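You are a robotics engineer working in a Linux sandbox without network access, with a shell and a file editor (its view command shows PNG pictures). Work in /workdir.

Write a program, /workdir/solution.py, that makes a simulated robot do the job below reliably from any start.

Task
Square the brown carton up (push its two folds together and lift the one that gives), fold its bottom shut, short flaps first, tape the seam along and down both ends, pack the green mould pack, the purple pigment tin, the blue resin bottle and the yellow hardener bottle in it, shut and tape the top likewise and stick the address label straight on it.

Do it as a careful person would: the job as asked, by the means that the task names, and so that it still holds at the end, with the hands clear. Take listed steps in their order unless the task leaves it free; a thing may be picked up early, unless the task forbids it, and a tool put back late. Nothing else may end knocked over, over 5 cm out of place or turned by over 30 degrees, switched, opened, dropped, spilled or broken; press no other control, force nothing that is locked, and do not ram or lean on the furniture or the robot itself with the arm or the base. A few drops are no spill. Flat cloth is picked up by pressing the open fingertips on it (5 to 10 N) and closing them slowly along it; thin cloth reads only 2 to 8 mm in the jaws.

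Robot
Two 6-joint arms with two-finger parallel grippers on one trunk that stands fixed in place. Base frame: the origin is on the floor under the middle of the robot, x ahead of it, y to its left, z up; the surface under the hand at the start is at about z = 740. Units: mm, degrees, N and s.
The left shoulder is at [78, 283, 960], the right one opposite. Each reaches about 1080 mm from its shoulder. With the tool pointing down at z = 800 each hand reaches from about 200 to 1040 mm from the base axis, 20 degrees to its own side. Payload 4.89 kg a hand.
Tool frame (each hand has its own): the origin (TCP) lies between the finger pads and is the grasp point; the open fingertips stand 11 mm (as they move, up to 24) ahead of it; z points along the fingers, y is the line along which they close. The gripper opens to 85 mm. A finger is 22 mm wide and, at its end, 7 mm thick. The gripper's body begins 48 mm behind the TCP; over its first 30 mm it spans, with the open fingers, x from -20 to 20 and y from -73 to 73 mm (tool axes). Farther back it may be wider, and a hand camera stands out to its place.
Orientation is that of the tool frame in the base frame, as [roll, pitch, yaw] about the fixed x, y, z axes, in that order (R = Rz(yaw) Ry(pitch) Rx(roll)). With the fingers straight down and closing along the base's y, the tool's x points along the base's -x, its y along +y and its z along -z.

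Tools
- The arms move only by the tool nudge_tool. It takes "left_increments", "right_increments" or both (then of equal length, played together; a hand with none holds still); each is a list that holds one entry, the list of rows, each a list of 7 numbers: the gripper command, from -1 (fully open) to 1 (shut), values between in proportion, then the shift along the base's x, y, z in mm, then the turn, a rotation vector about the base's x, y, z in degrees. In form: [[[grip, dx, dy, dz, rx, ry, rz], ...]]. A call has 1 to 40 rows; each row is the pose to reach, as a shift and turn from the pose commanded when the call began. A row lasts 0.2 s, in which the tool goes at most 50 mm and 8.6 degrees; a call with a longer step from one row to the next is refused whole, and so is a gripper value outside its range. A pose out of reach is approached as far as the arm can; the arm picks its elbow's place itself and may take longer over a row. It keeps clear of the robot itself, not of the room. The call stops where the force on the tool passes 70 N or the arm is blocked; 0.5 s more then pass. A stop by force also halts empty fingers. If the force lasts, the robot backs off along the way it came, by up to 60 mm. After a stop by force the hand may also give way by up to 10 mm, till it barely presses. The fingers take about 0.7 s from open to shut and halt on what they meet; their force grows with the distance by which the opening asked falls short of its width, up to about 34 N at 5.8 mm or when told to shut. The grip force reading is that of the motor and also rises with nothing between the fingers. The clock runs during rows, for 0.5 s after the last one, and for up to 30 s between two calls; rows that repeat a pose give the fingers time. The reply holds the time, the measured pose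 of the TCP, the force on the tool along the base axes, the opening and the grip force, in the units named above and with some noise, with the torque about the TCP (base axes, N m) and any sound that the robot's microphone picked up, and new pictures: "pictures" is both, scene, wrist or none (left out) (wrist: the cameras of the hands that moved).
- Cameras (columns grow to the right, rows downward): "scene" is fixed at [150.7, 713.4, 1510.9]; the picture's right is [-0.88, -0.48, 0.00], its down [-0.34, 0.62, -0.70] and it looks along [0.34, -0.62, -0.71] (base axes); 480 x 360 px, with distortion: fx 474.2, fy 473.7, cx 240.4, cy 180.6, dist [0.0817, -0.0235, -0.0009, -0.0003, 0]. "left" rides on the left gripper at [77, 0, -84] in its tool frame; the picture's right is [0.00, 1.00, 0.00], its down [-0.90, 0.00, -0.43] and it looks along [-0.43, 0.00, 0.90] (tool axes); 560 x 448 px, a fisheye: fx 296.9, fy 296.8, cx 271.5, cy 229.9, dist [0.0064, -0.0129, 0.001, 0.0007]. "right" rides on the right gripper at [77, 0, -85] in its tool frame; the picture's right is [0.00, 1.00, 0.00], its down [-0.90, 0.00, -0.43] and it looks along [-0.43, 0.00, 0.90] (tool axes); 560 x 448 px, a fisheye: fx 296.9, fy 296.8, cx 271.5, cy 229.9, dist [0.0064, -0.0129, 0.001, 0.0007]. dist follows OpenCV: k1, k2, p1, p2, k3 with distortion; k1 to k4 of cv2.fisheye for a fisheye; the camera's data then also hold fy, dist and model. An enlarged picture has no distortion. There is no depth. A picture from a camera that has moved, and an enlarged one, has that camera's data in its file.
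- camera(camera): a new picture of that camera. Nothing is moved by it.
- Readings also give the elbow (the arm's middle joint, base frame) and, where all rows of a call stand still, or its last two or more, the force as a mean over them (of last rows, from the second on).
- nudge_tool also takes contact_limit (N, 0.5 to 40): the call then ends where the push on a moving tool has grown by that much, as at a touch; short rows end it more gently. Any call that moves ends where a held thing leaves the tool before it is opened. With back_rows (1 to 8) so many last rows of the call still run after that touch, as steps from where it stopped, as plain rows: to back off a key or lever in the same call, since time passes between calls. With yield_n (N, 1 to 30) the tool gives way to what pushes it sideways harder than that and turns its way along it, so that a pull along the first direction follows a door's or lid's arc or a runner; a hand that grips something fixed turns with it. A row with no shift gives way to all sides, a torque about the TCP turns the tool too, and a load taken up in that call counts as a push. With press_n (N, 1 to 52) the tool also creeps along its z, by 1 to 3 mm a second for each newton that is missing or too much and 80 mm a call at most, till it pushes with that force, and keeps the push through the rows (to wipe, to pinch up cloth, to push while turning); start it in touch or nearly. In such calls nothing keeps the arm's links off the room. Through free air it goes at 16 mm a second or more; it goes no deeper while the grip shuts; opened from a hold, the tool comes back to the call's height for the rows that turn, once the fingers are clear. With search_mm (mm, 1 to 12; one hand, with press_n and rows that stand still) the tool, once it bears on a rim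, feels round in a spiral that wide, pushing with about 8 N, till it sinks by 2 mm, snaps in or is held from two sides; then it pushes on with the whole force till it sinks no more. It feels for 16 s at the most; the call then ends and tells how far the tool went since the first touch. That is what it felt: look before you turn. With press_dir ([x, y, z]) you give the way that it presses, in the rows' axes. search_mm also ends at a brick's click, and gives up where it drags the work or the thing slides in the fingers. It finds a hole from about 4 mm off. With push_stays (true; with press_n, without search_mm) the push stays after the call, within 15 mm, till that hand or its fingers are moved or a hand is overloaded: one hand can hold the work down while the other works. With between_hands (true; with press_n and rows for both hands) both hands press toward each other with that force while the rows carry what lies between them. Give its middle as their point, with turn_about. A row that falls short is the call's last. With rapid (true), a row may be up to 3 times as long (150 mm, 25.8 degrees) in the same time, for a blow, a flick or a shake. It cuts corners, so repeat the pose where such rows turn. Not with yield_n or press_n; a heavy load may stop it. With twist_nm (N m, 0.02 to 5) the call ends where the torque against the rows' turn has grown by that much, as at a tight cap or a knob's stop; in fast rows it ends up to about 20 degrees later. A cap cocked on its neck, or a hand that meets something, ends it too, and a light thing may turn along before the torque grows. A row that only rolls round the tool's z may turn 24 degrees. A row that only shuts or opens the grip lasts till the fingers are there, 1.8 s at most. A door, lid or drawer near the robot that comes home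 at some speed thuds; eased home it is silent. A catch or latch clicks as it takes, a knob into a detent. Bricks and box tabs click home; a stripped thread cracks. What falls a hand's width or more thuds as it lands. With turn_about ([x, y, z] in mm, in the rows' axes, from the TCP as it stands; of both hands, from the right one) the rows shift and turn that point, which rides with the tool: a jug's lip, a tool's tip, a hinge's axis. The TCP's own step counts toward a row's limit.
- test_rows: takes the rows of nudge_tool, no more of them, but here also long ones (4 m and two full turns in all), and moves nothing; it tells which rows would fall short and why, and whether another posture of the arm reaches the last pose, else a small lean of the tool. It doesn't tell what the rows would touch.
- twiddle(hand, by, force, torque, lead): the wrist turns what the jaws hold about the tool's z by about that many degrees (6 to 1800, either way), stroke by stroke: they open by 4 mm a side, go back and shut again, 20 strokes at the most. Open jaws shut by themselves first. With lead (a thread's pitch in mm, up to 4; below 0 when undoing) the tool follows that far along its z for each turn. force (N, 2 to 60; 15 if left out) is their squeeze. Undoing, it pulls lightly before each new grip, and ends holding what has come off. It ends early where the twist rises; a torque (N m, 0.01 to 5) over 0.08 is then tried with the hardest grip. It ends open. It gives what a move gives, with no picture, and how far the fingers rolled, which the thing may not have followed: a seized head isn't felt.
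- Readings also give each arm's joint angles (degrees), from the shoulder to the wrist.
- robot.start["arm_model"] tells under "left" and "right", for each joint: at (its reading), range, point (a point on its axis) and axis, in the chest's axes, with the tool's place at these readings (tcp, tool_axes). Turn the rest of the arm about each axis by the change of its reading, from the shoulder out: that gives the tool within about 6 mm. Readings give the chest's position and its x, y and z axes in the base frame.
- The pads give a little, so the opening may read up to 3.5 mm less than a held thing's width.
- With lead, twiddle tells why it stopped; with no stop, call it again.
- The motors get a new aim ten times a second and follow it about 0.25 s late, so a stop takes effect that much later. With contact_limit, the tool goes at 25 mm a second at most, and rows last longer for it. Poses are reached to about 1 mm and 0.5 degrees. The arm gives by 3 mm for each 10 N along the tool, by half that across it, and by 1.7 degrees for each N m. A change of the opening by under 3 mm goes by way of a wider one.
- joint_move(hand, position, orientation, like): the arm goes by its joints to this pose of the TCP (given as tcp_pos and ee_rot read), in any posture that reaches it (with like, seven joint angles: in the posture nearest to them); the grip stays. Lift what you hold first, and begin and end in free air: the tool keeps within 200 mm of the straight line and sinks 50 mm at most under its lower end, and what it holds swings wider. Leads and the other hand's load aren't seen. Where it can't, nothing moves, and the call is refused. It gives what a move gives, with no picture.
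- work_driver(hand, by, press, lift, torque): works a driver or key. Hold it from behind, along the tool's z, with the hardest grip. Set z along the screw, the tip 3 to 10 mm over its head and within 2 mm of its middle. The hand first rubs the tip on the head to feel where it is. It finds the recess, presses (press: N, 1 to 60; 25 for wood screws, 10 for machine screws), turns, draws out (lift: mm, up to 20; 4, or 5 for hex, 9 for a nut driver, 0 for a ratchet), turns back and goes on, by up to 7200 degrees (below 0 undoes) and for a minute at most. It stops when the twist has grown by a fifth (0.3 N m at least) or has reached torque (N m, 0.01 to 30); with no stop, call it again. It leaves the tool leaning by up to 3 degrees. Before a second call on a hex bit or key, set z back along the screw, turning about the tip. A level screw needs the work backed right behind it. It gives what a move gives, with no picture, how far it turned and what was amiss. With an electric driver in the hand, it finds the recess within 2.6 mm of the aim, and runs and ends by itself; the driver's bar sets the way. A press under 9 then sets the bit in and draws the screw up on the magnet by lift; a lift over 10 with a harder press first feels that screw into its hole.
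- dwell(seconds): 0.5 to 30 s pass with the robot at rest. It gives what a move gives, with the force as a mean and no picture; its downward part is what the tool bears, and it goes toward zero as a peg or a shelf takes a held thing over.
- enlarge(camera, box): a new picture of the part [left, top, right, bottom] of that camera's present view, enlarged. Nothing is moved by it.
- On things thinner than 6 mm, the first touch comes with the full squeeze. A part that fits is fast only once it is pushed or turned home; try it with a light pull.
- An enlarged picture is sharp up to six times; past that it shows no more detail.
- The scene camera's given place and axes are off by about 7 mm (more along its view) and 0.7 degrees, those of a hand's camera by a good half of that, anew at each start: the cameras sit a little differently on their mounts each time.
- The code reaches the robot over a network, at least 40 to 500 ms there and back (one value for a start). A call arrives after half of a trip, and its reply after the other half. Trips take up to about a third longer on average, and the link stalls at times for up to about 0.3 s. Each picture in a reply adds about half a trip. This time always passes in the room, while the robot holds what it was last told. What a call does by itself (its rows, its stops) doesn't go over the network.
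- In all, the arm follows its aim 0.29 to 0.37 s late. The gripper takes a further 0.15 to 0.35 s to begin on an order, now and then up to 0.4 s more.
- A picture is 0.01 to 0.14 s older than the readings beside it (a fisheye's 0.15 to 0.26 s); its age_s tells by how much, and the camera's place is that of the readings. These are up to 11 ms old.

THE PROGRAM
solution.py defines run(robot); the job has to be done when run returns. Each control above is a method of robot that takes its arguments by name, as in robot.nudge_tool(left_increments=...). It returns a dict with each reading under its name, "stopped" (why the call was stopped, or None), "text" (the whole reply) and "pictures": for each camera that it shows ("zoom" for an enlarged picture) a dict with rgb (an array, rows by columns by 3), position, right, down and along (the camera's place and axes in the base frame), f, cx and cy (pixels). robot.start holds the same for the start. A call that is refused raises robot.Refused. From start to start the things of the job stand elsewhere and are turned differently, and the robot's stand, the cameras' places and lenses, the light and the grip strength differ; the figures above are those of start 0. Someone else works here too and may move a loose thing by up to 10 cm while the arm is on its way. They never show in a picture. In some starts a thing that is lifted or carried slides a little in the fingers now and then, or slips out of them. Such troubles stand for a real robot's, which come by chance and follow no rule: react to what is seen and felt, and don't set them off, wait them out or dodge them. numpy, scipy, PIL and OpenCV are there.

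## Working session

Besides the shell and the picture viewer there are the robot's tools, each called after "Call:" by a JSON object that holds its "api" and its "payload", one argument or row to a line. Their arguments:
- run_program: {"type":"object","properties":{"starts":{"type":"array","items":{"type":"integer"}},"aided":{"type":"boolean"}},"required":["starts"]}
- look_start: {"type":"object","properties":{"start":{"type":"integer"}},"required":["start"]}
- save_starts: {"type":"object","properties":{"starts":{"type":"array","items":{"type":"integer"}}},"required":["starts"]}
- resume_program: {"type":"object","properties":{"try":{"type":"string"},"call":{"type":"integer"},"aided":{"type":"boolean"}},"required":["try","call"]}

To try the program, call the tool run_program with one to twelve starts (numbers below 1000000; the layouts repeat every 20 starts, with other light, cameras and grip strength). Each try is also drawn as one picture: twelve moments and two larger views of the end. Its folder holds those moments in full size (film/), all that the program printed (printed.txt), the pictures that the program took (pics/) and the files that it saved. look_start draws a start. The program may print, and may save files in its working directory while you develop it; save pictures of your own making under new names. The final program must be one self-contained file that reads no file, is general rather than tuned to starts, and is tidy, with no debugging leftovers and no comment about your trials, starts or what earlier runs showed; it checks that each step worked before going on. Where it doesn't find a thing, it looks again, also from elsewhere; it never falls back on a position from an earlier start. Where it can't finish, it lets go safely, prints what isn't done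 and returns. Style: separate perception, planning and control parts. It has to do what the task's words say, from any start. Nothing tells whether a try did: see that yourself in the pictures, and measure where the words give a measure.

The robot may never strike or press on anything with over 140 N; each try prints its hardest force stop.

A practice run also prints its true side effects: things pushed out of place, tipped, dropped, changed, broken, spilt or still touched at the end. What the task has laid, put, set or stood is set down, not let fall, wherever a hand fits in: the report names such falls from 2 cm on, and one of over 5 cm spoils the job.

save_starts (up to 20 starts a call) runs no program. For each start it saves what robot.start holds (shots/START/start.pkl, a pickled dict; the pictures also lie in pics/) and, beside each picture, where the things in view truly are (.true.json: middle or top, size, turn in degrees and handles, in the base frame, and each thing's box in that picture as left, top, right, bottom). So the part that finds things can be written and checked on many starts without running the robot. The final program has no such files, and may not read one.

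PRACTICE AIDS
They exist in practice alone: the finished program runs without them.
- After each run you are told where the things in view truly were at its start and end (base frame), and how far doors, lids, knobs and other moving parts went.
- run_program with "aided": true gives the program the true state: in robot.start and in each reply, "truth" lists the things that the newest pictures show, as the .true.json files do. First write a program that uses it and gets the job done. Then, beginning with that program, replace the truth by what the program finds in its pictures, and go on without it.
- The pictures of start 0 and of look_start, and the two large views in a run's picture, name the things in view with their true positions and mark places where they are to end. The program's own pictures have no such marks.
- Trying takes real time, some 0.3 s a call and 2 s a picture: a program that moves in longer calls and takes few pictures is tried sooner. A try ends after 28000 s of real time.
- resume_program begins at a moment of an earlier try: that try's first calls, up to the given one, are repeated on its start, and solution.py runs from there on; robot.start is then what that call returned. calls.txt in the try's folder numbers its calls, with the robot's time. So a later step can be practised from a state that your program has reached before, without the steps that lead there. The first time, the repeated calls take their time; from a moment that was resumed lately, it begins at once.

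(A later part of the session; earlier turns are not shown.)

```bash
cd /workdir && cat work.py | sed -n 1,520p
```

```text
from eyes import *
from plan import *

# ================================================================ control: the arms


class Lost(Failed):
    """What a hand held has left it."""


class Arms:
    """Keeps track of what both hands were told and of what they hold, and moves them."""

    def __init__(self, robot):
        self.robot, self.reply = robot, robot.start
        self.aim = {hand: self.pose(hand) for hand in HANDS}
        self.openings, self.loads, self.held, self.heard = {hand: 85.0 for hand in HANDS}, {}, {}, ""

    def pose(self, hand):
        return tool_pose(self.reply, hand)

    def force(self, hand):
        return vec(*self.reply.get(hand + "_mean force", self.reply[hand + "_ft_force"]))

    def width(self, hand):
        return self.reply[hand + "_opening"]

    def free(self):
        return [hand for hand in HANDS if hand not in self.loads]

    def row(self, hand, pose):
        aim = self.aim[hand]
        grip = np.clip(1 - self.openings[hand] / 42.5, -1, 1)
        return [float(value) for value in (grip, *(pose.p - aim.p), *rotvec(pose.R @ aim.R.T))]

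    def follow(self, paths, speed=200.0, spin=38.0, hold=0, openings=None, **options):
        """Goes through waypoints and stands still for `hold` rows. Returns why the robot stopped early, or None."""
        def rows_through(paths):
            dense = densify({hand: [self.aim[hand], *path] for hand, path in paths.items()}, speed * 0.2, spin * 0.2)
            return {hand: path[1:] for hand, path in dense.items()}

        self.openings.update(openings or {})
        rows = rows_through({hand: path + path[-1:] * hold for hand, path in paths.items()})
        while any(rows.values()):
            increments = {hand + "_increments": [[self.row(hand, pose) for pose in path[:40]]] for hand, path in rows.items()}
            self.reply = self.robot.nudge_tool(**increments, **options)
            self.heard += self.reply.get("heard") or ""
            stop = self.reply["stopped"] or ("out of reach" if "out of reach" in self.reply["text"] else None)
            self.aim.update({hand: self.pose(hand) if stop else path[:40][-1] for hand, path in rows.items()})
            left = re.search(r"row (\d+) \((\w+) hand\): the held thing left", stop or "")
            for hand in list(self.loads):
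                if left and left[2] == hand or self.width(hand) < self.held[hand] - 12:
                    del self.loads[hand]
                    raise Lost(f"it slipped out of the {hand} hand")
            if stop and not left:
                return stop
            rows = rows_through({hand: path[int(left[1]) - 1:] for hand, path in rows.items()}) if left else {hand: path[40:] for hand, path in rows.items()}
        return None

    def move(self, paths, **options):
        """As follow, where nothing should stop the hands."""
        stop = self.follow(paths, **options)
        require(not stop, f"a move was stopped ({stop})")

    def shift(self, hand, by, **options):
        self.move({hand: [self.aim[hand] + by]}, **options)

    def touch(self, hand, by, limit=3):
        """Moves slowly until the hand meets something."""
        require(self.follow({hand: [self.aim[hand] + by]}, speed=15, contact_limit=limit), "a hand met nothing where it should")

    def press(self, hand, force):
        """Sets the force with which a hand that rests on something bears down."""
        for _ in range(4):
            missing = force - self.force(hand)[2]
            if abs(missing) < 2.5:
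                break
            self.shift(hand, -np.clip(0.3 * missing, -3, 3) * Z, hold=3)

    def grip(self, hand, opening):
        self.move({hand: [self.aim[hand]]}, openings={hand: opening}, hold=3)

    def take(self, hand, balls):
        """Notes that a shut hand holds a thing of some shape."""
        self.loads[hand], self.held[hand] = balls, self.width(hand)

    def release(self, hand, opening):
        del self.loads[hand]
        self.grip(hand, opening)

    def lower(self, hand, rest):
        """Lowers a hand until what it holds is borne: at about the pose expected, or else twice at the same height."""
        for _ in range(6):
            before = self.aim[hand].p[2]
            if not self.follow({hand: [rest - 12 * Z]}, speed=15, contact_limit=3) or self.aim[hand].p[2] < rest.p[2] + 5 or before - self.aim[hand].p[2] < 3:
                break

    def rise(self, hands, height):
        self.follow({hand: [self.aim[hand] + max(height - self.aim[hand].p[2], 0) * Z] for hand in hands}, contact_limit=15)

    def let_go(self):
        """Sets down what the hands still hold, and lifts them clear."""
        for hand in list(self.loads):
            with contextlib.suppress(Lost):
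                self.lower(hand, Frame((*self.aim[hand].p[:2], TABLE + 20), self.aim[hand].R))
                self.release(hand, self.width(hand) + 30)
        self.rise(HANDS, 1060)

    def wait(self, seconds):
        self.reply = self.robot.dwell(seconds=seconds)

    def settle(self, hands, **options):
        """Lets hands come to rest, and draws the record of the free ones' aims toward where they are."""
        self.move({hand: [self.aim[hand]] for hand in hands}, **options)
        for hand in set(hands) & set(self.free()):
            aim, pose = self.aim[hand], self.pose(hand)
            self.aim[hand] = aim.toward(pose, 1.0 if aim.apart(pose)[0] > 6 else 0.4)
        return self.reply

    def travel(self, goals, obstacles, openings=None):
        """Brings hands to poses through free air; after a stop, from higher up and one at a time."""
        openings = {hand: width for hand, width in (openings or {}).items() if hand not in self.loads}
        widths = {hand: min(85, max(self.width(hand), openings.get(hand, 0))) for hand in HANDS}
        for attempt in range(3):
            due = {hand: goal for hand, goal in goals.items() if max(goal.apart(self.aim[hand])) > 0.01}
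            ways = plan_trip(self.aim, due, widths, self.loads, obstacles, attempt == 0) if due else []
            if not any(self.follow(way, speed=240, spin=42, openings={hand: openings[hand] for hand in way if hand in openings}) for way in ways):
                return
            self.rise(due, max(self.aim[hand].p[2] for hand in due) + 40)
        raise Failed("the hands are stopped on their way")

    def go_to(self, motion, obstacles):
        """Brings hands to the start of a motion, and an idle one out of its way."""
        self.travel({hand: motion.start.get(hand) or plan_rest(hand, self.aim[hand], motion, obstacles) for hand in HANDS}, obstacles, motion.openings)


class Roller:
    """Rolls the held gun over the carton with set forces, allowing for the give of the arm and of the jaws."""

    TWIST = 4.3e-5  # radians for each N mm

    def __init__(self, arms, carton, grip):
        self.arms, self.carton, self.grip, self.offset = arms, carton, grip, np.zeros(3)

    def give(self, pose, force):
        gun = pose @ self.grip.inverse()
        lever, along, total = gun @ ROLLER - pose.p, pose.R[:, 2], force + GUN_WEIGHT
        torque = np.cross(lever, force) + np.cross(gun @ ROLL - pose.p, GUN_WEIGHT)
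        return 0.15 * (total + dot(total, along) * along) + self.TWIST * np.cross(torque, lever)

    def normal(self, slope):
        return self.carton.frame.R @ vec(sin(slope), 0, cos(slope))

    def pose(self, x, z, tilt, slope, force):
        pose = gun_pose(self.carton, x, z, tilt) @ self.grip + self.offset
        return pose - self.give(pose, force * self.normal(slope))

    def roll(self, stations, hold=0):
        self.arms.move({"right": [self.pose(*station) for station in stations]}, speed=25, spin=20, hold=hold)

    def bear(self, station, tolerance):
        """Rolls to a station and corrects the course until the force is within the tolerance."""
        normal, wanted = self.normal(station[3]), station[4]
        for _ in range(6):
            self.roll([station], hold=3)
            pose, excess = self.arms.aim["right"], dot(self.arms.force("right") - GUN_WEIGHT, normal) - wanted
            self.offset = np.clip(self.offset + normal * excess * dot(self.give(pose, normal) - self.give(pose, 0 * normal), normal), -25, 25)
            if abs(excess) < tolerance * wanted:
                break

    def run_over(self, stations):
        for k, station in enumerate(stations):
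            self.bear(station, 0.6 if k else 0.3)

    def cut(self, stations):
        """Tips the gun until its blade is heard to part the tape."""
        self.arms.heard = ""
        for station in stations + [(*station[:4], 2 * station[4]) for station in stations[1:]]:
            self.roll([station], hold=3)
            if "snap" in self.arms.heard:
                break


# ================================================================ control: looking about

BEARINGS = {"left": 55, "right": -125}, {"left": 125, "right": -55}, {"left": 90, "right": -90}
OVERHEAD = [Block(Frame((800, 0, TABLE)), (700, 2000, 540))]


class Lookout:
    """Takes the hands' cameras to where they see things, and keeps the bench up to date."""

    def __init__(self, arms):
        self.arms, self.cameras, self.bench = arms, Cameras(), None

    def snap(self, hands, masking_loads=True):
        return self.cameras.pictures(self.arms.settle(hands, pictures="wrist"), self.arms.loads if masking_loads else {})

    def survey(self):
        arms, replies = self.arms, [self.arms.reply]
        arms.move({hand: [Frame((*pose.p[:2], 1130), pose.R)] for hand, pose in arms.aim.items()})
        for shift in (vec(0, 0, 0), vec(-50, 60, 30)):
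            for station in plan_survey(shift):
                arms.travel(station, OVERHEAD)
                replies.append(arms.settle(HANDS, pictures="wrist"))
            self.bench, missing = find_bench(self.cameras.learn(replies))
            if not missing:
                return self.bench
        raise Failed("no picture shows the " + " or the ".join(missing))

    def take_looks(self, looks):
        pictures = []
        for look in joined(looks):
            self.arms.go_to(look, self.bench.obstacles())
            pictures += self.snap(look.start)
            self.refresh(pictures)
        return pictures

    def search(self, target, find, name):
        """Looks at a point with the free hands, from one pair of sides after another, until `find` has a result."""
        for bearings in BEARINGS:
            pictures = self.take_looks([plan_look(hand, target, bearings[hand], self.bench.obstacles()) for hand in self.arms.free()])
            found = find(pictures) if pictures else None
            if found is not None:
                return found
        raise Failed(f"no picture shows the {name}")

    def refresh(self, pictures):
        """Notes goods that have been moved."""
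        for item in self.bench.movable():
            foot = self.bench.goods[item]
            found = find_item(pictures, item, around(foot.p, 120)) if stands(foot) else None
            if found is not None and norm(found.p - foot.p) > 8:
                self.bench.goods[item] = found

    def find(self, thing, pictures):
        """The pose that pictures show for a thing near its known place, or None."""
        bench, window = self.bench, around(self.bench.pose(thing).p, 120)
        if thing == "gun":
            return find_gun(pictures, window, bench.gun.yaw + np.arange(-60, 61, 6))
        if thing == "label":
            return find_label(pictures, window, bench.label.yaw + np.arange(-30, 31, 6))
        if thing in GOODS:
            return refind_item(pictures, thing, bench.goods[thing])
        if bench.carton is None:
            return find_flat(pictures, window)
        carton, score = place_carton(pictures, bench.carton, 24, 9)
        if score < CARTON_SEEN:
            carton, score = place_carton(pictures, place_carton(pictures, bench.carton, 120, 36)[0], 12, 4)
        return carton.frame if score >= CARTON_SEEN else None

    def find_anywhere(self, thing, pictures):
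        """As find, but what can be dropped may have fallen over, turned round or rolled away."""
        window = around(self.bench.pose(thing).p, 280)
        if thing in GOODS:
            return find_fallen(pictures, thing, window, self.bench.floors)
        return find_gun(pictures, window) if thing == "gun" else self.find(thing, pictures)

    def locate(self, thing):
        self.bench.put(thing, self.search(self.bench.pose(thing).p, lambda pictures: self.find_anywhere(thing, pictures), thing))

    def shift_seen(self, thing, pictures):
        """How far from its known place pictures show a thing; if that is little, it becomes its known place."""
        known, found = self.bench.pose(thing), self.find(thing, pictures)
        shift = np.inf if found is None else norm(found.p - known.p)
        if shift < 12:
            self.bench.put(thing, found)
        return shift

    def in_place(self, thing, hands):
        """Whether a thing is still in its place, as seen from where the hands are."""
        found = self.find(thing, self.snap(hands))
        return found is not None and norm(found.p - self.bench.pose(thing).p) < 6

    def look_inside(self, hand):
        """Finds the open carton and the goods packed in it from where a hand is. Returns the goods that it does not see in their places."""
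        pictures = self.snap([hand])
        frame = self.find("carton", pictures)
        if frame is None:
            self.locate("carton")
        else:
            self.bench.put("carton", frame)
        return [item for item in GOODS if item in self.bench.packed and self.shift_seen(item, pictures) >= 12]

    def taped(self):
        """Whether there is tape all along the seam and down its two ends."""
        bench = self.bench
        pictures = self.take_looks(plan_end_looks(bench.carton, bench.obstacles()))

        def find(more):
            frame = self.find("carton", more)
            if frame is not None:
                bench.put("carton", frame)
                pictures.extend(more)
                shares = find_tape(pictures, bench.carton)
                return False if any(share < 0.8 for share in shares if share is not None) else None if None in shares else True

        return self.search(bench.carton.frame.p, find, "tape on the carton")

    def gauge(self, carton):
        """Finds the carton that has just been let go in about some pose, and how far from square it is."""
        def find(pictures):
            found, score = find_skew(pictures, carton, 24 if carton.lies else 0)
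            return found if score >= CARTON_SEEN else None

        self.bench.carton = carton
        self.bench.carton = self.search(carton.frame.p, find, "carton")
        return abs(self.bench.carton.skew)

    def inspect(self, upper, walls):
        """Finds the standing carton and the angles of the flaps that were just moved."""
        def find(pictures):
            carton = self.bench.carton
            for _ in range(2):
                carton, score = place_carton(pictures, find_flaps(pictures, carton, walls), 15, 6)
            return carton if score >= CARTON_SEEN else None

        self.bench.carton = self.bench.carton.changed(upper=upper)
        self.bench.carton = self.search(self.bench.carton.frame.p, find, "carton")
        return self.bench.carton.upper[list(walls)]


# ================================================================ control: the job


class Job:
    def __init__(self, robot):
        self.arms = Arms(robot)
        self.lookout = Lookout(self.arms)
        self.bench = self.bottom_spot = self.top_spot = self.busy = None

    def steps(self):
        return [("find the things", self.prepare), ("square the carton up", self.square), ("stand it bottom up", self.stand_up),
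                ("fold its bottom shut", self.shut), ("tape its bottom", self.tape), ("turn it over", self.turn_over), ("open its top wide", self.splay),
                *((f"pack the {item}", functools.partial(self.pack, GOODS[:k + 1])) for k, item in enumerate(GOODS)),
                ("fold its top shut", self.shut), ("tape its top", self.tape), ("stick the label on", self.label)]

    def prepare(self):
        bench = self.bench = self.lookout.survey()
        self.bottom_spot, self.top_spot = plan_spots(bench)
        self.busy = Series(map(sparing, steps_before_packing(bench, self.bottom_spot, self.top_spot)))
        self.busy.append(plan_making_up(bench, plan_flat_place(bench), self.bottom_spot))
        self.clear(self.busy)
        obstacles = bench.obstacles("carton", *GOODS) + upright(self.top_spot, SPLAYED).blocks()
        for item in GOODS:
            if plan_packing_pick(item, bench.goods[item], obstacles).margin < TIGHT:
                self.park(item, self.busy)

    # ---------------------------------------------------------------- coming near

    def go_to(self, motion):
        self.arms.go_to(motion, self.bench.obstacles())

    def approach(self, thing, planner, *leaving):
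        """Makes room for a motion on a thing and goes to its start; again if the thing has been moved meanwhile."""
        for _ in range(4):
            motion = sparing(lambda *without: planner(self.bench.obstacles(thing, *(self.bench.movable(*leaving) if without else ()))))
            require(motion.margin > 0, f"there is no room for the hands at the {thing}")
            self.clear(motion, thing, *leaving)
            self.go_to(motion)
            known = self.bench.pose(thing)
            if self.lookout.in_place(thing, motion.start):
                return motion
            self.lookout.locate(thing)
            if norm(self.bench.pose(thing).p - known.p) < 3:
                self.go_to(motion)
                return motion
        raise Failed(f"the {thing} does not stay in its place")

    def grasp(self, thing, planner, width, *leaving):
        """Shuts a hand on a thing of some width; after a miss, looks for it and tries again. Returns the motion."""
        arms, doubted = self.arms, False
        for _ in range(5):
            pick = self.approach(thing, planner, *leaving)
            hand, known = pick.hand, self.bench.pose(thing)
            above, near, grasp = pick["down"][hand]
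            if not arms.follow({hand: [near]}, hold=1) and (doubted or self.lookout.in_place(thing, [hand])):
                if not arms.follow({hand: [grasp]}, contact_limit=6):
                    arms.grip(hand, 0)
                    if abs(arms.width(hand) - width + 0.5) < 4:
                        return pick
                    arms.grip(hand, pick.openings[hand])
            arms.move({hand: [near, above]}, speed=150)
            self.lookout.locate(thing)
            doubted = norm(self.bench.pose(thing).p - known.p) < 3
        raise Failed(f"the fingers get no hold on the {thing}")

    def clear(self, plan, *leaving):
        """Moves aside the goods that stand in the way of a plan."""
        for item in self.bench.movable(*leaving):
            if balls_to(plan.balls, [item.block(self.bench.goods[item])]) < 8:
                self.park(item, Series([plan, self.busy]), *leaving)

    # ---------------------------------------------------------------- goods

    def set_down(self, item, put):
        """Lowers a held item and lets go of it, unless it meets something high above its place. Returns whether it did."""
        arms, hand = self.arms, put.hand
        above, near, place = put["down"][hand]
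        arms.move({hand: [near]}, speed=120)
        arms.follow({hand: [place + 14 * Z]}, speed=25, contact_limit=3)
        arms.lower(hand, place)
        if arms.aim[hand].p[2] > place.p[2] + 22:
            arms.move({hand: [near, above]}, speed=100)
            return False
        arms.release(hand, item.width + 10)
        arms.move({hand: [arms.aim[hand] @ Frame(-(item.depth + 8) * Z), above]})
        self.bench.goods[item] = put.foot
        return True

    def transfer(self, item, pick, aim):
        """Lifts a grasped item and sets it down in the way that `aim` leads to. Returns False, and where it fell, if it slips."""
        arms, bench, hand = self.arms, self.bench, pick.hand
        arms.take(hand, carried(pick.grip.inverse(), item.block(Frame()).balls()))
        bench.taken.add(item)
        try:
            arms.move({hand: pick["down"][hand][1::-1]}, speed=150)
            require(any(self.set_down(item, aim()) for _ in range(3)), f"something is in the way of the {item}")
            return True
        except Lost:
            bench.goods[item] = on_table(*arms.aim[hand].p[:2])
            arms.shift(hand, max(980 - arms.aim[hand].p[2], 0) * Z)
            self.lookout.locate(item)
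            return False
        finally:
            bench.taken.remove(item)

    def park(self, item, busy, *leaving):
        """Stands an item on the table, out of the way of some motions."""
        bench = self.bench

        def aim():
            self.go_to(put)
            return put

        for _ in range(5):
            pick = self.grasp(item, lambda obstacles: plan_parking_pick(item, bench.goods[item], obstacles), item.width, item, *leaving)
            put = plan_parking(item, pick, bench, self.top_spot, busy)
            if self.transfer(item, pick, aim):
                if self.lookout.shift_seen(item, self.lookout.snap([pick.hand])) >= 12 or pick.tilt not in dict(STANDING_GRIPS):
                    self.lookout.locate(item)
                if stands(bench.goods[item]):
                    return
        raise Failed(f"the {item} cannot be stood aside")

    def stow(self, item):
        """Puts an item that stands within reach into the carton, and checks on all that is in it."""
        bench, lookout = self.bench, self.lookout
        pick = self.grasp(item, lambda obstacles: plan_packing_pick(item, bench.goods[item], obstacles), item.width, item)

        def aim():
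            for _ in range(3):
                put = plan_put(item, bench, pick.hand)
                self.go_to(put)
                lookout.look_inside(pick.hand)
                better = plan_put(item, bench, pick.hand, [put.yaw])
                if max(better.start[pick.hand].apart(self.arms.aim[pick.hand])) < 15:
                    return better
            raise Failed("the carton does not stay in its place")

        if self.transfer(item, pick, aim):
            bench.packed.add(item)
        else:
            self.go_to(plan_put(item, bench, pick.hand))
        for other in lookout.look_inside(pick.hand):
            known = bench.goods[other]
            lookout.locate(other)
            if not stands(bench.goods[other]) or norm(bench.goods[other].p - known.p) > 15:
                bench.packed.remove(other)

    def pack(self, goods):
        """Sees to it that some goods are in the carton, upright and in their places as far as the fingers can reach them."""
        bench = self.bench
        for _ in range(10):
            item = next((item for item in goods if item not in bench.packed), None)
            if item is None:
                bench.taken.update(GOODS if len(goods) == len(GOODS) else ())
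                return
            foot, obstacles = bench.goods[item], bench.obstacles(item, *bench.movable())
            if stands(foot) and plan_packing_pick(item, foot, obstacles).margin > 3:
                self.stow(item)
            elif bench.inside(item) and plan_parking_pick(item, foot, obstacles).margin <= 0:
                bench.packed.add(item)
            else:
                self.park(item, self.busy)
        raise Failed(f"the {item} does not come to stand in the carton")

    # ---------------------------------------------------------------- making up the carton

    def drag(self, place):
        arms, bench = self.arms, self.bench
        motion = self.approach("carton", lambda obstacles: plan_drag(bench.flat, place, obstacles))
        hand = motion.hand
        arms.move(motion["down"])
        if arms.follow({hand: [arms.aim[hand] - 18 * Z]}, speed=15, contact_limit=3):
            arms.press(hand, 10)
            arms.move({hand: [Frame((*pose.p[:2], arms.aim[hand].p[2]), pose.R) for pose in motion["slide"][hand]]}, speed=50, spin=15, hold=1)
            bench.flat = place
        arms.shift(hand, 110 * Z)
        self.lookout.locate("carton")

    def make_room_for_squaring(self):
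        """Slides the flat carton to where both hands can work on it."""
        for enough in (8, 5, 3, 1):
            place = plan_flat_place(self.bench, enough)
            if max(place.apart(self.bench.flat)) < 1:
                break
            self.drag(place)

    def start_opening(self, motion):
        """Squeezes the folds and begins to lift one. Returns the squeeze that remains: a flat that opens gives way."""
        arms = self.arms
        if arms.follow(motion["down"], speed=100) or arms.follow({hand: path[:1] for hand, path in motion["squeeze"].items()}, contact_limit=8):
            return 0.0
        for stage, speed in (("squeeze", 25), ("open", 40)):
            if arms.follow(motion[stage], speed=speed, hold=2):
                return np.inf
        return norm((arms.force("left") - arms.force("right"))[:2]) / 2

    def square(self):
```

```bash
cd /workdir && sed -n 520,780p work.py
```

```text
    def square(self):
        arms, bench, height = self.arms, self.bench, 0.0
        for _ in range(5):
            self.make_room_for_squaring()
            motion = self.approach("carton", lambda obstacles: plan_squaring(bench.flat, obstacles, height))
            squeeze, known = self.start_opening(motion), bench.flat
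            if 2.5 < squeeze < 11:
                break
            arms.move({hand: [arms.aim[hand].toward(path[-1], 0.8), path[-1], path[0]] for hand, path in motion["down"].items()}, speed=50)
            self.lookout.locate("carton")
            height += 0 if norm(bench.flat.p - known.p) > 40 else 2 if squeeze > 3 else -1.5
        else:
            raise Failed("the flat carton does not open")
        arms.move(motion["rise"], speed=70, spin=20)
        arms.move(motion["hand_over"], speed=150)
        arms.move(motion["over"], speed=50)
        arms.follow({motion.lifter: motion["press"][motion.lifter]}, speed=25, contact_limit=8)
        arms.wait(4)
        arms.move(motion["back"], speed=70)
        require(self.lookout.gauge(squared(bench.flat)) < 20, "the carton does not stay square")

    def carry(self, goal):
        """Takes the carton between both hands and sets it down in a new pose."""
        arms, bench = self.arms, self.bench
        motion = self.approach("carton", lambda obstacles: plan_carry(bench.carton, goal, obstacles))
        arms.move(motion["near"])
        arms.move(motion["squeeze"], speed=40, hold=3)
        axis = unit(arms.aim["left"].p - arms.aim["right"].p)
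        for _ in range(4):
            missing = 12 - dot(arms.force("left") - arms.force("right"), axis) / 2
            if abs(missing) < 3.5:
                break
            arms.move({hand: [arms.aim[hand] - SIDE[hand] * np.clip(0.25 * missing, -2, 2) * axis] for hand in HANDS}, hold=3)
        require(abs(missing) < 6, "the hands get no hold on the carton")
        nips = {hand: path[0].inverse() @ arms.aim[hand] for hand, path in motion["squeeze"].items()}
        stop = arms.follow({hand: [pose @ nips[hand] for pose in path] for hand, path in motion["carry"].items()}, speed=120, spin=28, hold=1)
        arms.follow({hand: [pose - (250 if stop else 11) * Z] for hand, pose in arms.aim.items()}, speed=15, contact_limit=2.5)
        axis = unit(arms.aim["left"].p - arms.aim["right"].p)
        arms.move({hand: [pose + 20 * SIDE[hand] * axis] for hand, pose in arms.aim.items()}, speed=60)
        require(not stop, f"the carton met something ({stop})")
        arms.move(motion["away"])
        require(self.lookout.gauge(goal) < 25, "the carton does not stay square")

    def carry_through(self, planner):
        series = sparing(lambda *without: planner(self.bench.carton, self.bench.obstacles("carton", *without)))
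        require(series.margin > 0, "there is no room to turn the carton")
        self.clear(series)
        for motion in series:
            self.carry(motion.goal)

    def stand_up(self):
        self.carry_through(lambda carton, obstacles: plan_standing_up(carton, self.bottom_spot, obstacles))
        self.bench.carton = self.bench.carton.forward()
        self.busy.pop()

    def turn_over(self):
        self.carry_through(lambda carton, obstacles: plan_turning_over(carton, self.top_spot, obstacles))
        self.bench.carton = self.bench.carton.reversed().forward()
        self.busy = Series([splaying(self.bench.carton)])

    def fold(self, kind, force):
        """Folds a pair of flaps in, with some force at most. Returns the angles to which they spring back."""
        arms, bench = self.arms, self.bench
        motion = self.approach("carton", lambda obstacles: plan_folding(bench.carton, kind, obstacles))
        arms.move(motion["beside"])
        jammed = arms.follow(motion["fold"], speed=50, **({"contact_limit": force} if kind == LONG else {}))
        if not jammed:
            arms.follow(motion["crease"], speed=25, contact_limit=force)
            arms.wait(10)
            start = np.argmin([norm(pose.p - arms.aim["left"].p) for pose in motion["back"]["left"]])
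            arms.move({hand: path[start:] for hand, path in motion["back"].items()}, speed=70)
        arms.move(motion["away"])
        return self.lookout.inspect(bench.carton.with_flaps(kind, 86 if kind == SHORT else 10 if jammed else 40).upper, (kind, kind + 2))

    def shut(self):
        """Folds the short flaps and then the long ones; harder if they do not stay."""
        for short, long in ((6, 14), (12, 24), (16, 34)):
            if self.bench.carton.upper[LONG::2].max() < 15 and self.fold(SHORT, short).min() < 78 and short < 16:
                continue
            if self.fold(LONG, long).min() >= 27:
                return
        raise Failed("the flaps do not stay folded")

    def splay(self):
        arms, bench = self.arms, self.bench
        motion = self.approach("carton", lambda obstacles: roomiest([splaying(bench.carton)], obstacles))
        arms.move(motion["inside"])
        arms.move(motion["bend"], speed=50, hold=4)
        for name in ("back", "clear", "away"):
            arms.move(motion[name], speed=100)
        require(self.lookout.inspect(SPLAYED, (1, 3)).max() < -30, "the long flaps do not stay open")

    # ---------------------------------------------------------------- taping

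    def lift_gun(self, pick):
        """Lifts the handle in a soft grip, in which the gun swings down until it rests against the hand."""
        arms = self.arms
        arms.grip("right", arms.width("right") - 5.8 * 21 / max(arms.reply["right_grasp_force"], 10))
        arms.take("right", carried(USUAL_GRIP.inverse(), GUN_BALLS))
        self.bench.taken.add("gun")
        arms.move({"right": pivoting(pick, np.linspace(0, 48 - pick.tilt, 5)[1:])}, speed=80, hold=4)
        arms.grip("right", 0)
        arms.move({"right": [pick.grip + 200 * Z + 30 * pick.gun.R[:, 0]]}, speed=80, hold=2)

    def gun_grip(self):
        grip = find_grip(self.lookout.snap(["right"])[0], self.arms.pose("right"))
        require(grip is not None, "the gun does not sit right in the hand")
        self.arms.loads["right"] = carried(grip.inverse(), GUN_BALLS)
        return grip

    def return_gun(self, pick):
        arms, bench = self.arms, self.bench
        self.go_to(Motion({"right": 22}, arms.loads, down={"right": [pick.grip + 170 * Z, pick.grip]}))
        droop = (pick.gun @ self.gun_grip()).apart(pick.grip)[1]
        way = pivoting(pick, np.linspace(droop + 3, 0, 4))
        arms.move({"right": [way[0] + 20 * Z]}, speed=100)
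        arms.move({"right": way}, speed=50, hold=2)
        arms.release("right", 60)
        arms.shift("right", 130 * Z)
        bench.taken.remove("gun")
        bench.gun = pick.gun

    def hold_down(self, hold):
        for pose, opening in hold[1:]:
            self.arms.move({"left": [pose]}, speed=50, openings={"left": opening}, hold=3 * (pose is hold[-1][0]))
        self.arms.press("left", 12)

    def aim_gun(self):
        """Brings the gun and the left hand over the carton. Returns their plan and how the gun sits in the hand."""
        bench, grip = self.bench, self.gun_grip()
        for _ in range(3):
            plan = self.approach("carton", lambda obstacles: plan_taping(bench.carton, grip, obstacles))
            seen = self.gun_grip()
            if max(seen.apart(grip)) < 3.5:
                return plan, grip
            grip = seen
        raise Failed("the gun does not stay still in the hand")

    def lay_strip(self):
        """Runs one strip of tape up the far end, along the seam and down the near end. Returns whether the tape took."""
        arms, bench, route = self.arms, self.bench, tape_route()
        (first, middle, last), grip = self.aim_gun()
        roller = Roller(arms, bench.carton, grip)
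        self.hold_down(first.hold)
        arms.move({"right": [roller.pose(*route["near"][1])]})
        arms.heard = ""
        roller.run_over(route["up"])
        roller.roll(route["corner"])
        roller.run_over(route["held"][:1])
        if "rip" not in arms.heard:
            arms.move({hand: [pose + 70 * Z] for hand, pose in arms.aim.items()}, speed=60)
            return False
        bench.carton = bench.carton.changed(upper=SHUT)
        roller.run_over(route["held"][1:])
        arms.shift("left", 60 * Z)
        arms.travel({"left": plan_rest("left", arms.aim["left"], middle, bench.obstacles())}, bench.obstacles())
        roller.run_over(route["free"])
        arms.travel({"left": last.hold[3][0] + 40 * Z}, bench.obstacles(), {"left": 44})
        arms.settle(["left"])
        self.hold_down(last.hold[-3:])
        roller.roll(route["edge"] + route["hop"])
        roller.run_over(route["down"])
        roller.cut(route["cut"])
        arms.move({"right": [roller.pose(*station) for station in route["off"]]}, speed=60)
        arms.shift("left", 70 * Z)
        return True

    def find_dropped_gun(self):
        arms, bench = self.arms, self.bench
        gun = arms.aim["right"] @ USUAL_GRIP.inverse()
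        bench.gun = on_table(*gun.p[:2], gun.yaw, TABLE + GUN_HEIGHT)
        arms.let_go()
        bench.taken.remove("gun")
        self.lookout.locate("gun")

    def tape(self):
        """Takes the gun, lays a strip and puts the gun back; again if the strip is not whole or the gun slips."""
        bench, home, laid = self.bench, None, False
        for _ in range(4):
            self.clear(sparing(lambda *without: plan_taping(bench.carton, USUAL_GRIP, bench.obstacles("carton", "gun", *without))))
            pick = self.grasp("gun", lambda obstacles: plan_gun_pick(bench.gun, obstacles), 22)
            home = home or pick
            try:
                self.lift_gun(pick)
                laid = laid or self.lay_strip()
                self.return_gun(home)
            except Lost:
                self.find_dropped_gun()
            else:
                laid = laid and self.lookout.taped()
                if laid:
                    return
            if not laid:
                self.lookout.inspect(bench.carton.with_flaps(LONG, 62).upper, (1, 3))
        raise Failed("the tape does not stick all along")

    # ---------------------------------------------------------------- the label

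    def peel(self):
        """Draws the label off its feeder. Returns the roll with which the hand holds it."""
        arms, bench = self.arms, self.bench
        for _ in range(3):
            peel = self.approach("label", lambda obstacles: plan_peeling(bench.label, obstacles))
            arms.move(peel["near"])
            arms.move(peel["pinch"], speed=50, hold=1)
            arms.grip("right", 0)
            arms.take("right", HELD_LABEL_BALLS)
            arms.move(peel["draw"], speed=25)
            arms.move(peel["up"], speed=120)
            if self.lookout.find("label", self.lookout.snap(["right"])) is None:
                bench.taken.add("label")
                return peel.roll
            arms.release("right", 30)
        raise Failed("the label does not come off its feeder")

    def hold_label_over_carton(self, roll):
        """Returns the motion that lays the label down straight, however it sits in the fingers."""
        arms, bench = self.arms, self.bench
        self.approach("carton", lambda obstacles: plan_labelling(bench.carton, roll, obstacles))
        for _ in range(3):
            seat = find_held_label(self.lookout.snap(["left"], masking_loads=False)[0], arms.pose("right"))
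            if seat is not None:
                lay = plan_labelling(bench.carton, roll, bench.obstacles("carton"), seat)
                self.go_to(lay)
                return lay
            arms.shift("left", bench.carton.frame.R @ vec(0, -25, 25))
        raise Failed("the label is not in the fingers")

    def label(self):
        arms, bench = self.arms, self.bench
        lay = self.hold_label_over_carton(self.peel())
        arms.move(lay["lay"], speed=40, hold=1)
        arms.move({"left": lay["press"]["left"]})
        arms.touch("left", -20 * Z, 6)
        arms.release("right", 16)
        arms.move({"right": lay["out"]["right"]}, speed=30)
        arms.shift("left", 30 * Z)
        arms.travel({"right": Frame((450, -330, 1100), DOWN)}, bench.obstacles())
        for x in (-33, 0, 33):
            arms.move({"left": [lay.dab(x, 25), lay.dab(x, 8)]})
            arms.touch("left", -20 * Z, 6)
            arms.shift("left", 25 * Z)
        arms.shift("left", 50 * Z)
        label = self.lookout.search(lay.place.p, lambda pictures: find_stuck_label(pictures, lay.place), "label on the carton")
        require(abs(wrap(label.yaw - lay.place.yaw, 180)) < 8, "the label is crooked")


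def run(robot):
    job = Job(robot)
    steps = job.steps()
    for k, (name, step) in enumerate(steps):
        try:
            step()
        except (Failed, robot.Refused) as trouble:
            print(f"Stopped because {trouble}. Not done: {'; '.join(name for name, _ in steps[k:])}.")
            break
    with contextlib.suppress(Failed, robot.Refused):
        job.arms.let_go()
```

```bash
cd /workdir && sed -n 1,380p plan.py
```

```text
from base import *

# ================================================================ planning: room for the arms

ROOMY, TIGHT = 20.0, 6.0


def densify(paths, step, angle):
    """Waypoints of one or both hands, filled in evenly and in step."""
    dense = {hand: [path[0]] for hand, path in paths.items()}
    for k in range(1, len(next(iter(paths.values())))):
        count = max(max(d / step, a / angle) for d, a in (path[k - 1].apart(path[k]) for path in paths.values()))
        count = max(1, int(np.ceil(count - 1e-6)))
        for hand, path in paths.items():
            dense[hand] += [path[k - 1].toward(path[k], i / count) for i in range(1, count)] + [path[k]]
    return dense


class Motion:
    """Waypoints of one or both hands in named stages, with the jaws' openings and what the hands carry."""

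    def __init__(self, openings, loads=None, **stages):
        self.openings, self.loads, self.stages = openings, loads or {}, stages
        self.paths = {hand: [pose for stage in stages.values() for pose in stage[hand]] for hand in openings}
        self.start = {hand: path[0] for hand, path in self.paths.items()}
        self.freight = np.zeros((0, 4))

    def __getitem__(self, stage):
        return self.stages[stage]

    def sweeps(self):
        dense = densify(self.paths, 40, 15)
        return {hand: Sweep(hand, path, self.openings[hand], self.loads.get(hand)) for hand, path in dense.items()}

    def ease(self):
        sweeps = self.sweeps.values()
        if any(sweep.jumps for sweep in sweeps):
            return -1000.0
        between = [np.minimum(ball_gap(a.links(4), b.links(4)), ball_gap(a.links(2, 4), b.links(2)) - 48) for a, b in itertools.permutations(sweeps, 2)]
        return 2 * np.min([sweep.ease() for sweep in sweeps] + between)

    @property
    def balls(self):
        return np.vstack([sweep.links(2).reshape(-1, 4) for sweep in self.sweeps.values()] + [self.freight])

    def room(self, obstacles):
        return balls_to(self.balls, obstacles, min(self.ease, 45)) if self.ease > 0 else self.ease


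def roomiest(motions, obstacles, enough=ROOMY):
    motion, room = best_of(motions, lambda motion: motion.room(obstacles), enough)
    motion.margin = room
    return motion


class Series(list):
    """Motions that follow one another."""

    @property
    def margin(self):
        return min(motion.margin for motion in self)

    @property
    def balls(self):
        return np.vstack([motion.balls for motion in self])

    @property
    def start(self):
        return self[0].start

    @property
    def openings(self):
        return self[0].openings


def sparing(planner):
    """A plan that keeps clear of the goods if there is room for one, else one that takes no notice of them.

    A planner's arguments name the things that it may disregard."""
    plan = planner()
    return plan if plan.margin >= 12 else max(plan, planner(*GOODS), key=lambda option: option.margin)


def thin_out(paths, step=47.0, angle=8.3):
    """Resamples paths evenly, leaving out their start."""
    count = len(next(iter(paths.values())))
    lengths = [max(max(d / step, a / angle) for d, a in (path[k].apart(path[k + 1]) for path in paths.values())) for k in range(count - 1)]
    marks = np.concatenate([[0], np.cumsum(np.maximum(lengths, 1e-6))])
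    places = np.interp(np.linspace(0, marks[-1], int(marks[-1]) + 2), marks, np.arange(count)).clip(0, count - 1 - 1e-9)[1:]
    return {hand: [path[int(s)].toward(path[int(s) + 1], s % 1) for s in places] for hand, path in paths.items()}


def joint_line(hand, start, end):
    """Poses along a straight line in joint space."""
    q0, q1 = (joints_for(hand, pose.p, pose.R) for pose in (start, end))
    p, R, _ = arm_at(hand, q0 + (q1 - q0) * np.linspace(0, 1, 13)[1:-1, None])
    return [start, *map(Frame, p, R), end]


def straight_line(hand, start, end):
    return [start.toward(end, part) for part in np.linspace(0, 1, 13)]


def plan_travel(starts, goals, openings, loads, obstacles):
    """A way through free air; a hand without a goal stands still. Returns None if there is none."""
    def motion(paths):
        count = len(next(iter(paths.values())))
        return Motion(openings, loads, way={hand: paths.get(hand, [starts[hand]] * count) for hand in HANDS})

    first, last = (motion({hand: [poses[hand]] for hand in goals}) for poses in (starts, goals))
    if last.ease <= 0:
        return None
    wanted = min(32.0, first.room(obstacles), last.room(obstacles)) - 2
    rises = ((0, 0), (60, 60), (0, 120), (120, 0), (140, 140), (0, 240), (240, 0), (240, 240))
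    ways = (motion({hand: [starts[hand], *line(hand, starts[hand] + rise * Z, goal + fall * Z), goal] for hand, goal in goals.items()})
            for rise, fall in rises for line in (straight_line, joint_line))
    way = roomiest(ways, obstacles, wanted)
    return thin_out({hand: way.paths[hand] for hand in goals}) if way.margin >= min(wanted, 10.0) else None


def plan_trip(starts, goals, openings, loads, obstacles, together):
    """Ways that bring hands to their goals: both at once, or else in turn, or else by way of poses at the sides."""
    wide = {hand: Frame((420, 620 * SIDE[hand], 1100), DOWN) for hand in HANDS}
    trips = [[goals]] * together + [[{hand: goals[hand]} for hand in order] for order in itertools.permutations(goals) if len(goals) > 1 or not together]
    trips += [[{hand: wide[hand]}, {OTHER[hand]: goals[OTHER[hand]]}, {hand: goals.get(hand, wide[hand])}] for hand in HANDS if OTHER[hand] in goals]
    for trip in trips + [[wide, goals]]:
        ways, poses = [], dict(starts)
        for leg in trip:
            ways.append(plan_travel(poses, leg, openings, loads, obstacles))
            poses.update(leg)
            if ways[-1] is None:
                break
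        else:
            return ways
    raise Failed("there is no free way for the hands")


def plan_rest(hand, present, busy, obstacles):
    """A pose in which a hand is out of the way of the other's motions; its present one if that will do."""
    def room(pose):
        sweep = Sweep(hand, [pose], 85)
        return min(sweep.gaps(obstacles)[0] + 50, ball_gap(sweep.balls, busy.balls[None])[0])

    poses = [Frame((x, y * SIDE[hand], 1100), DOWN) for x, y in ((480, 330), (450, 480), (420, 620), (330, 760), (150, 860))]
    return best_of([present, *poses], room, 90)[0]


def viewpoint(eye, target, facing, above=8):
    """Tool pose that puts the hand's camera at `eye`, with the target a little above the picture's middle.

    `facing` is the heading from the camera toward the fingers."""
    along, ahead = unit(target - eye), level(facing)
    right = unit(np.cross(ahead + Z * dot(ahead, along), along))
    return Frame(eye, np.column_stack([right, np.cross(along, right), along]) @ rx(-above)) @ EYE.inverse()


def plan_survey(shift):
    """Poses from which the two hands look over the whole bench."""
    stations = (((330, 270, 1230), (520, 200), 0), ((560, 420, 1220), (600, 130), -70), ((680, 300, 1230), (560, 180), -130),
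                ((620, 400, 1180), (620, 250), -20), ((470, 50, 1160), (470, 50), -20), ((420, 330, 1160), (760, 220), 10))

    def pose(hand, eye, target, facing):
        mirror = vec(1, SIDE[hand], 1)
        return viewpoint((eye + shift) * mirror, vec(*target, TABLE) * mirror, facing * SIDE[hand])

    return [{"left": pose("left", *stations[i]), "right": pose("right", *stations[j])} for i, j in enumerate((0, 1, 2, 4, 3, 5))]


def plan_look(hand, target, bearing, obstacles, reaches=(230, 170, 110), rise=290):
    """A pose from which a hand looks down on a point, from about a bearing."""
    def pose(bearing, reach, twist):
        return viewpoint(target + reach * level(bearing) + rise * Z, target, bearing + 180 + twist)

    return roomiest((Motion({hand: 85}, view={hand: [pose(bearing + off, reach, twist)]})
                     for reach in reaches for off in (0, 12, -12, 25, -25) for twist in (0, 30, -30)), obstacles, 40)


def plan_end_looks(carton, obstacles):
    """Looks of the left hand at the carton's far end and of the right hand at its near end."""
    return [plan_look(hand, carton.wall(wall) @ (25 * Z), carton.wall(wall).yaw + 20, obstacles, (140, 115, 90), 200) for hand, wall in zip(HANDS, (0, 2))]


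def joined(looks):
    """The looks for which there is room, as one if the hands can take them at the same time."""
    looks = [look for look in looks if look.margin > TIGHT]
    if len(looks) < 2:
        return looks
    both = Motion(dict.fromkeys(HANDS, 85), view={hand: path for look in looks for hand, path in look.paths.items()})
    return [both] if both.ease > TIGHT else looks


# ================================================================ planning: making up the carton


SLIDE = 125.0  # how far the carton slides toward the lifting hand as it opens


def squaring(flat, holder, lifter, height):
    """One hand backs the fold that stays down, the other squeezes the rising fold and lifts it past upright."""
    def hold(y, z, tilt=8):
        return flat @ fingertip(vec(0, STAYING_FOLD + y, z + 0.6), rz(90) @ leaning(tilt), 40, -1)

    def lift(y, z):
        return flat @ fingertip(vec(0, RISING_FOLD + y, z + 0.6 + height * np.interp(z, (20, 60), (1, 0))), rz(90) @ leaning(-8), 40, 1)

    def arc(angle, radius, lead=0):
        return lift(130 - SLIDE * (1 - cos(min(angle, 90))) - radius * cos(angle) + lead, 4 + radius * sin(angle))

    def backing(angle, squeeze):
        tilt = np.interp(angle, (55, 107), (8, 42))
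        z = 0.6 + 22 * sin(tilt) + np.interp(angle, (60, 100), (0, 4))
        wall = (z - 4) / np.tan(np.radians(angle)) if angle > 65 else 0
        return hold(1 - SLIDE * (1 - cos(min(angle, 90))) - squeeze + np.interp(angle, (60, 90), (0, 2)) - wall, z, tilt)

    def rising(steps):
        return {holder: [backing(*step) for step in steps],
                lifter: [arc(angle, np.interp(angle, (30, 70, 90, 107), (134, 132, 130, 129)), squeeze) for angle, squeeze in steps]}

    last, out = backing(107, 0), flat.R[:, 1]
    aside = Frame(last.p + 130 * out + 220 * Z, hold(0, 0, 25).R)
    motion = Motion({holder: 40, lifter: 40},
                    down={holder: [hold(9, 100), hold(9, 14)], lifter: [lift(-9, 100), lift(-9, 14)]},
                    squeeze={holder: [hold(y, 3.6) for y in (9, 1, -11)], lifter: [lift(y, 8) for y in (-9, -1, 11)]},
                    open=rising([(8, 11), (14, 10), (20, 7), (30, 3)]),
                    rise=rising([(40, 1)] + [(angle, 0) for angle in (50, 60, 70, 80, 90, 99, 107)]),
                    hand_over={holder: [last, last + 7 * out + 14 * Z, last + 30 * out + 70 * Z, aside], lifter: [arc(110, 128, 1)] * 4},
                    over={holder: [aside] * 3, lifter: [arc(116, 129, 4), arc(123, 130, 8), arc(129, 131, 10)]},
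                    press={holder: [aside], lifter: [arc(142, 131, 10)]},
                    back={holder: [aside] * 6, lifter: [arc(125, 131, 8), arc(115, 132, 6), arc(105, 133, 4), arc(95, 135, 2), arc(88, 150), arc(88, 190)]})
    motion.holder, motion.lifter, motion.freight = holder, lifter, squared(flat).hull().balls(4) + (0, 0, 0, -4)
    return motion


def plan_squaring(flat, obstacles, height=0.0):
    """`height` raises the place at which the lifting fingers meet their fold."""
    return roomiest((squaring(flat, hand, OTHER[hand], height) for hand in HANDS), obstacles)


def squared(flat):
    """The carton as it lies after squaring, described from its bottom."""
    return Carton(flat @ Frame((0, 78 - SLIDE, HALF[LONG] + BOARD), ry(-90) @ rz(90)))


def plan_drag(flat, goal, obstacles):
    """The open fingertips of one hand press on the flat carton and slide it."""
    places = [flat.toward(goal, part) for part in (0.25, 0.5, 0.75, 1)]

    def dragging(hand, yaw):
        grip = fingertip(vec(0, 0, 9), rz(yaw) @ DOWN, 85)
        motion = Motion({hand: 85}, down={hand: [flat @ grip + 110 * Z, flat @ grip + 12 * Z]},
                        slide={hand: [place @ grip for place in places]}, up={hand: [goal @ grip + 110 * Z]})
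        motion.hand, motion.freight = hand, np.vstack([flat_block(place).balls(2) for place in places[1:]])
        return motion

    return roomiest((dragging(hand, yaw) for hand in HANDS for yaw in (0, 90, -90)), obstacles)


def plan_flat_place(bench, enough=8):
    """The flat carton's place if it can be squared and taken up there, or else the nearest such place to which it can slide."""
    obstacles, rim = bench.obstacles("carton", *GOODS), flat_block(Frame()).balls(2)
    least_gap = min(balls_to(carried(bench.flat, rim), obstacles) - 1, 10)

    def room(goal):
        if min(balls_to(carried(bench.flat.toward(goal, part), rim), obstacles) for part in (0.3, 0.6, 1)) < least_gap:
            return -np.inf
        margin = plan_squaring(goal, obstacles).margin
        if margin < TIGHT or not bench.supports(goal @ patch((-60, 60), (-150, 150), 0)):
            return min(margin, 0)
        return min(margin, plan_carry(squared(goal), squared(goal), obstacles).margin)

    if room(bench.flat) >= enough:
        return bench.flat
    moves = itertools.product(range(-90, 91, 15), range(-90, 91, 15), (0, -12, 12, -24, 24))
    moves = sorted(moves, key=lambda move: np.hypot(*move[:2]) + 3 * abs(move[2]))
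    return best_of((moved(bench.flat, move) for move in moves[:400]), room, 18)[0]


class Carry:
    """Both hands squeeze a pair of walls, the left one `wall`, and carry the carton to a new pose."""

    def __init__(self, start, goal, wall, pitch, tilt):
        self.start, self.goal, self.grip = start, goal, Frame(start.frame.p, rz(start.wall(wall).yaw - 90))
        self.end = goal.frame @ start.frame.inverse() @ self.grip
        self.yaw = wrap(heading(self.end.R[:, 1]) - heading(self.grip.R[:, 1]))
        self.roll = rotvec(self.grip.R.T @ rz(-self.yaw) @ self.end.R)[1]
        self.sides = {hand: Frame(R=ry(pitch - self.roll / 2) @ rz(90 * SIDE[hand])) for hand in HANDS}
        self.touch = fingertip(X * (HALF[wall % 2] + BOARD), leaning(tilt), 60, -1)

    @property
    def squares(self):
        """Whether the fingertips lie across the carton's folds, so that the squeeze keeps it square."""
        return abs(dot((self.grip @ self.sides["left"]).R[:, 1], self.start.frame.R[:, 2])) < cos(17)

    def hands(self, *steps):
        """The hands' poses for poses of the carton, each with the gap to its walls."""
        return {hand: [pose @ side @ (self.touch + gap * X) for pose, gap in steps] for hand, side in self.sides.items()}

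    def motion(self, height):
        grip, end, hands = self.grip, self.end, self.hands
        hull = self.start.hull()
        hull = Block(grip.inverse() @ hull.frame, 2 * hull.half)
        corners, balls = hull.corners(), hull.balls(6)

        def aloft(part):
            R = rz(self.yaw * part) @ grip.R @ ry(self.roll * part)
            return Frame((*(grip.p + (end.p - grip.p) * part)[:2], max(height, TABLE + 14 - (corners @ R[2]).min())), R)

        flight = [aloft(part) for part in np.linspace(0, 1, 10)] + [end + 6 * Z]
        motion = Motion({hand: 60 for hand in HANDS}, near=hands((grip + 90 * Z, 35), (grip, 16)), squeeze=hands((grip, -3.5)),
                        carry=hands(*((pose, -3.5) for pose in flight)), off=hands((end, 16)), away=hands((end + 110 * Z, 40)))
        motion.freight, motion.goal = np.vstack([carried(pose, balls) for pose in flight[::2]]), self.goal
        return motion


def room_at_ends(carries, obstacles):
    """For each of some carries, the room that the hands have where they take hold and where they let go."""
    ends = [carry.hands((carry.grip, 16), (carry.end, 16)) for carry in carries]
    sweeps = [Sweep(hand, [pose for end in ends for pose in end[hand]], 60) for hand in HANDS]
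    return np.min([np.minimum(2 * sweep.ease(), sweep.gaps(obstacles, ROOMY + 5)) for sweep in sweeps], 0).reshape(-1, 2).min(1)


def plan_carry(start, goal, obstacles):
    """The best carry by a pair of walls that are upright at both its ends."""
    walls = [k for k in range(4) if max(abs(carton.wall(k).R[2, 0]) for carton in (start, goal)) < 0.5 and start.wall(k).R[1, 0] > -0.5]
    walls.sort(key=lambda k: -start.wall(k).R[1, 0] - goal.wall(k).R[1, 0])
    carries = [Carry(start, goal, wall, pitch, tilt) for tilt in (25, 35) for wall in walls for pitch in (10, 0, 20, -8, -15, -22, 30)]
    carries = [carry for carry in carries if carry.squares]
    best = None
    for room, carry in sorted(zip(room_at_ends(carries, obstacles), carries), key=lambda option: -option[0]):
        if best and (best.margin >= min(room - 1, ROOMY) or room < 0):
            break
        motion = roomiest(map(carry.motion, (0, 900, 955) if room > 0 else (0,)), obstacles, min(room - 1, ROOMY))
        best = motion if best is None or motion.margin > best.margin else best
    return best


def plan_carries(start, routes, obstacles):
    """The carries along the best of several series of places."""
    def carries(route):
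        series = Series()
        for before, after in zip([start, *route], route):
            series.append(plan_carry(before, after, obstacles))
            if series.margin < 0:
                break
        return series

    return best_of(map(carries, routes), lambda series: series.margin, 15)[0]


def plan_standing_up(tube, spot, obstacles):
    """The carries by which the squared carton comes to stand bottom up at the work spot."""
    def standing(place, yaw):
        return Carton(on_table(*place[:2], yaw)).set_down()

    def lying(place, yaw):
        return tube.changed(frame=Frame((*place[:2], tube.frame.p[2]), rz(yaw - tube.frame.yaw) @ tube.frame.R))

    side, here = np.sign(sin(tube.frame.yaw)), tube.frame.p
    ends = [standing(spot.p, spot.yaw + half) for half in (0, 180)]
    middles = [(place, side * 90 + yaw) for place in (spot.p, (spot.p + here) / 2, here) for yaw in (0, -20, 20)]
    routes = [[end] for end in ends if abs(wrap(end.frame.yaw - tube.frame.yaw)) < 35]
    routes += [[standing(*middle), end] for middle in middles for end in ends if abs(wrap(middle[1] - tube.frame.yaw)) < 60]
    routes += [[standing(place, yaw), standing(place, yaw + 0.6 * wrap(end.frame.yaw - yaw)), end] for place, yaw in middles[::3] for end in ends]
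    routes += [[lying(*middle), standing(*middle), end] for middle in middles[:3] for end in ends]
    return plan_carries(tube, routes, obstacles)


def plan_turning_over(carton, spot, obstacles):
    """The two quarter turns that bring the carton's other end up at a spot."""
    start = on_table(*carton.frame.p[:2], carton.frame.yaw)

    def route(way, ahead):
        return [carton.changed(frame=start.toward(spot, part) @ Frame(X * shift, ry(180 * way * part))).set_down() for part, shift in ((0.5, ahead), (1, 0))]

    return plan_carries(carton, (route(way, ahead) for way in (1, -1) for ahead in (25, 0, 55, -30)), obstacles)


def flap_push(carton, wall, angle, reach, tilt, opening, gap=0):
```

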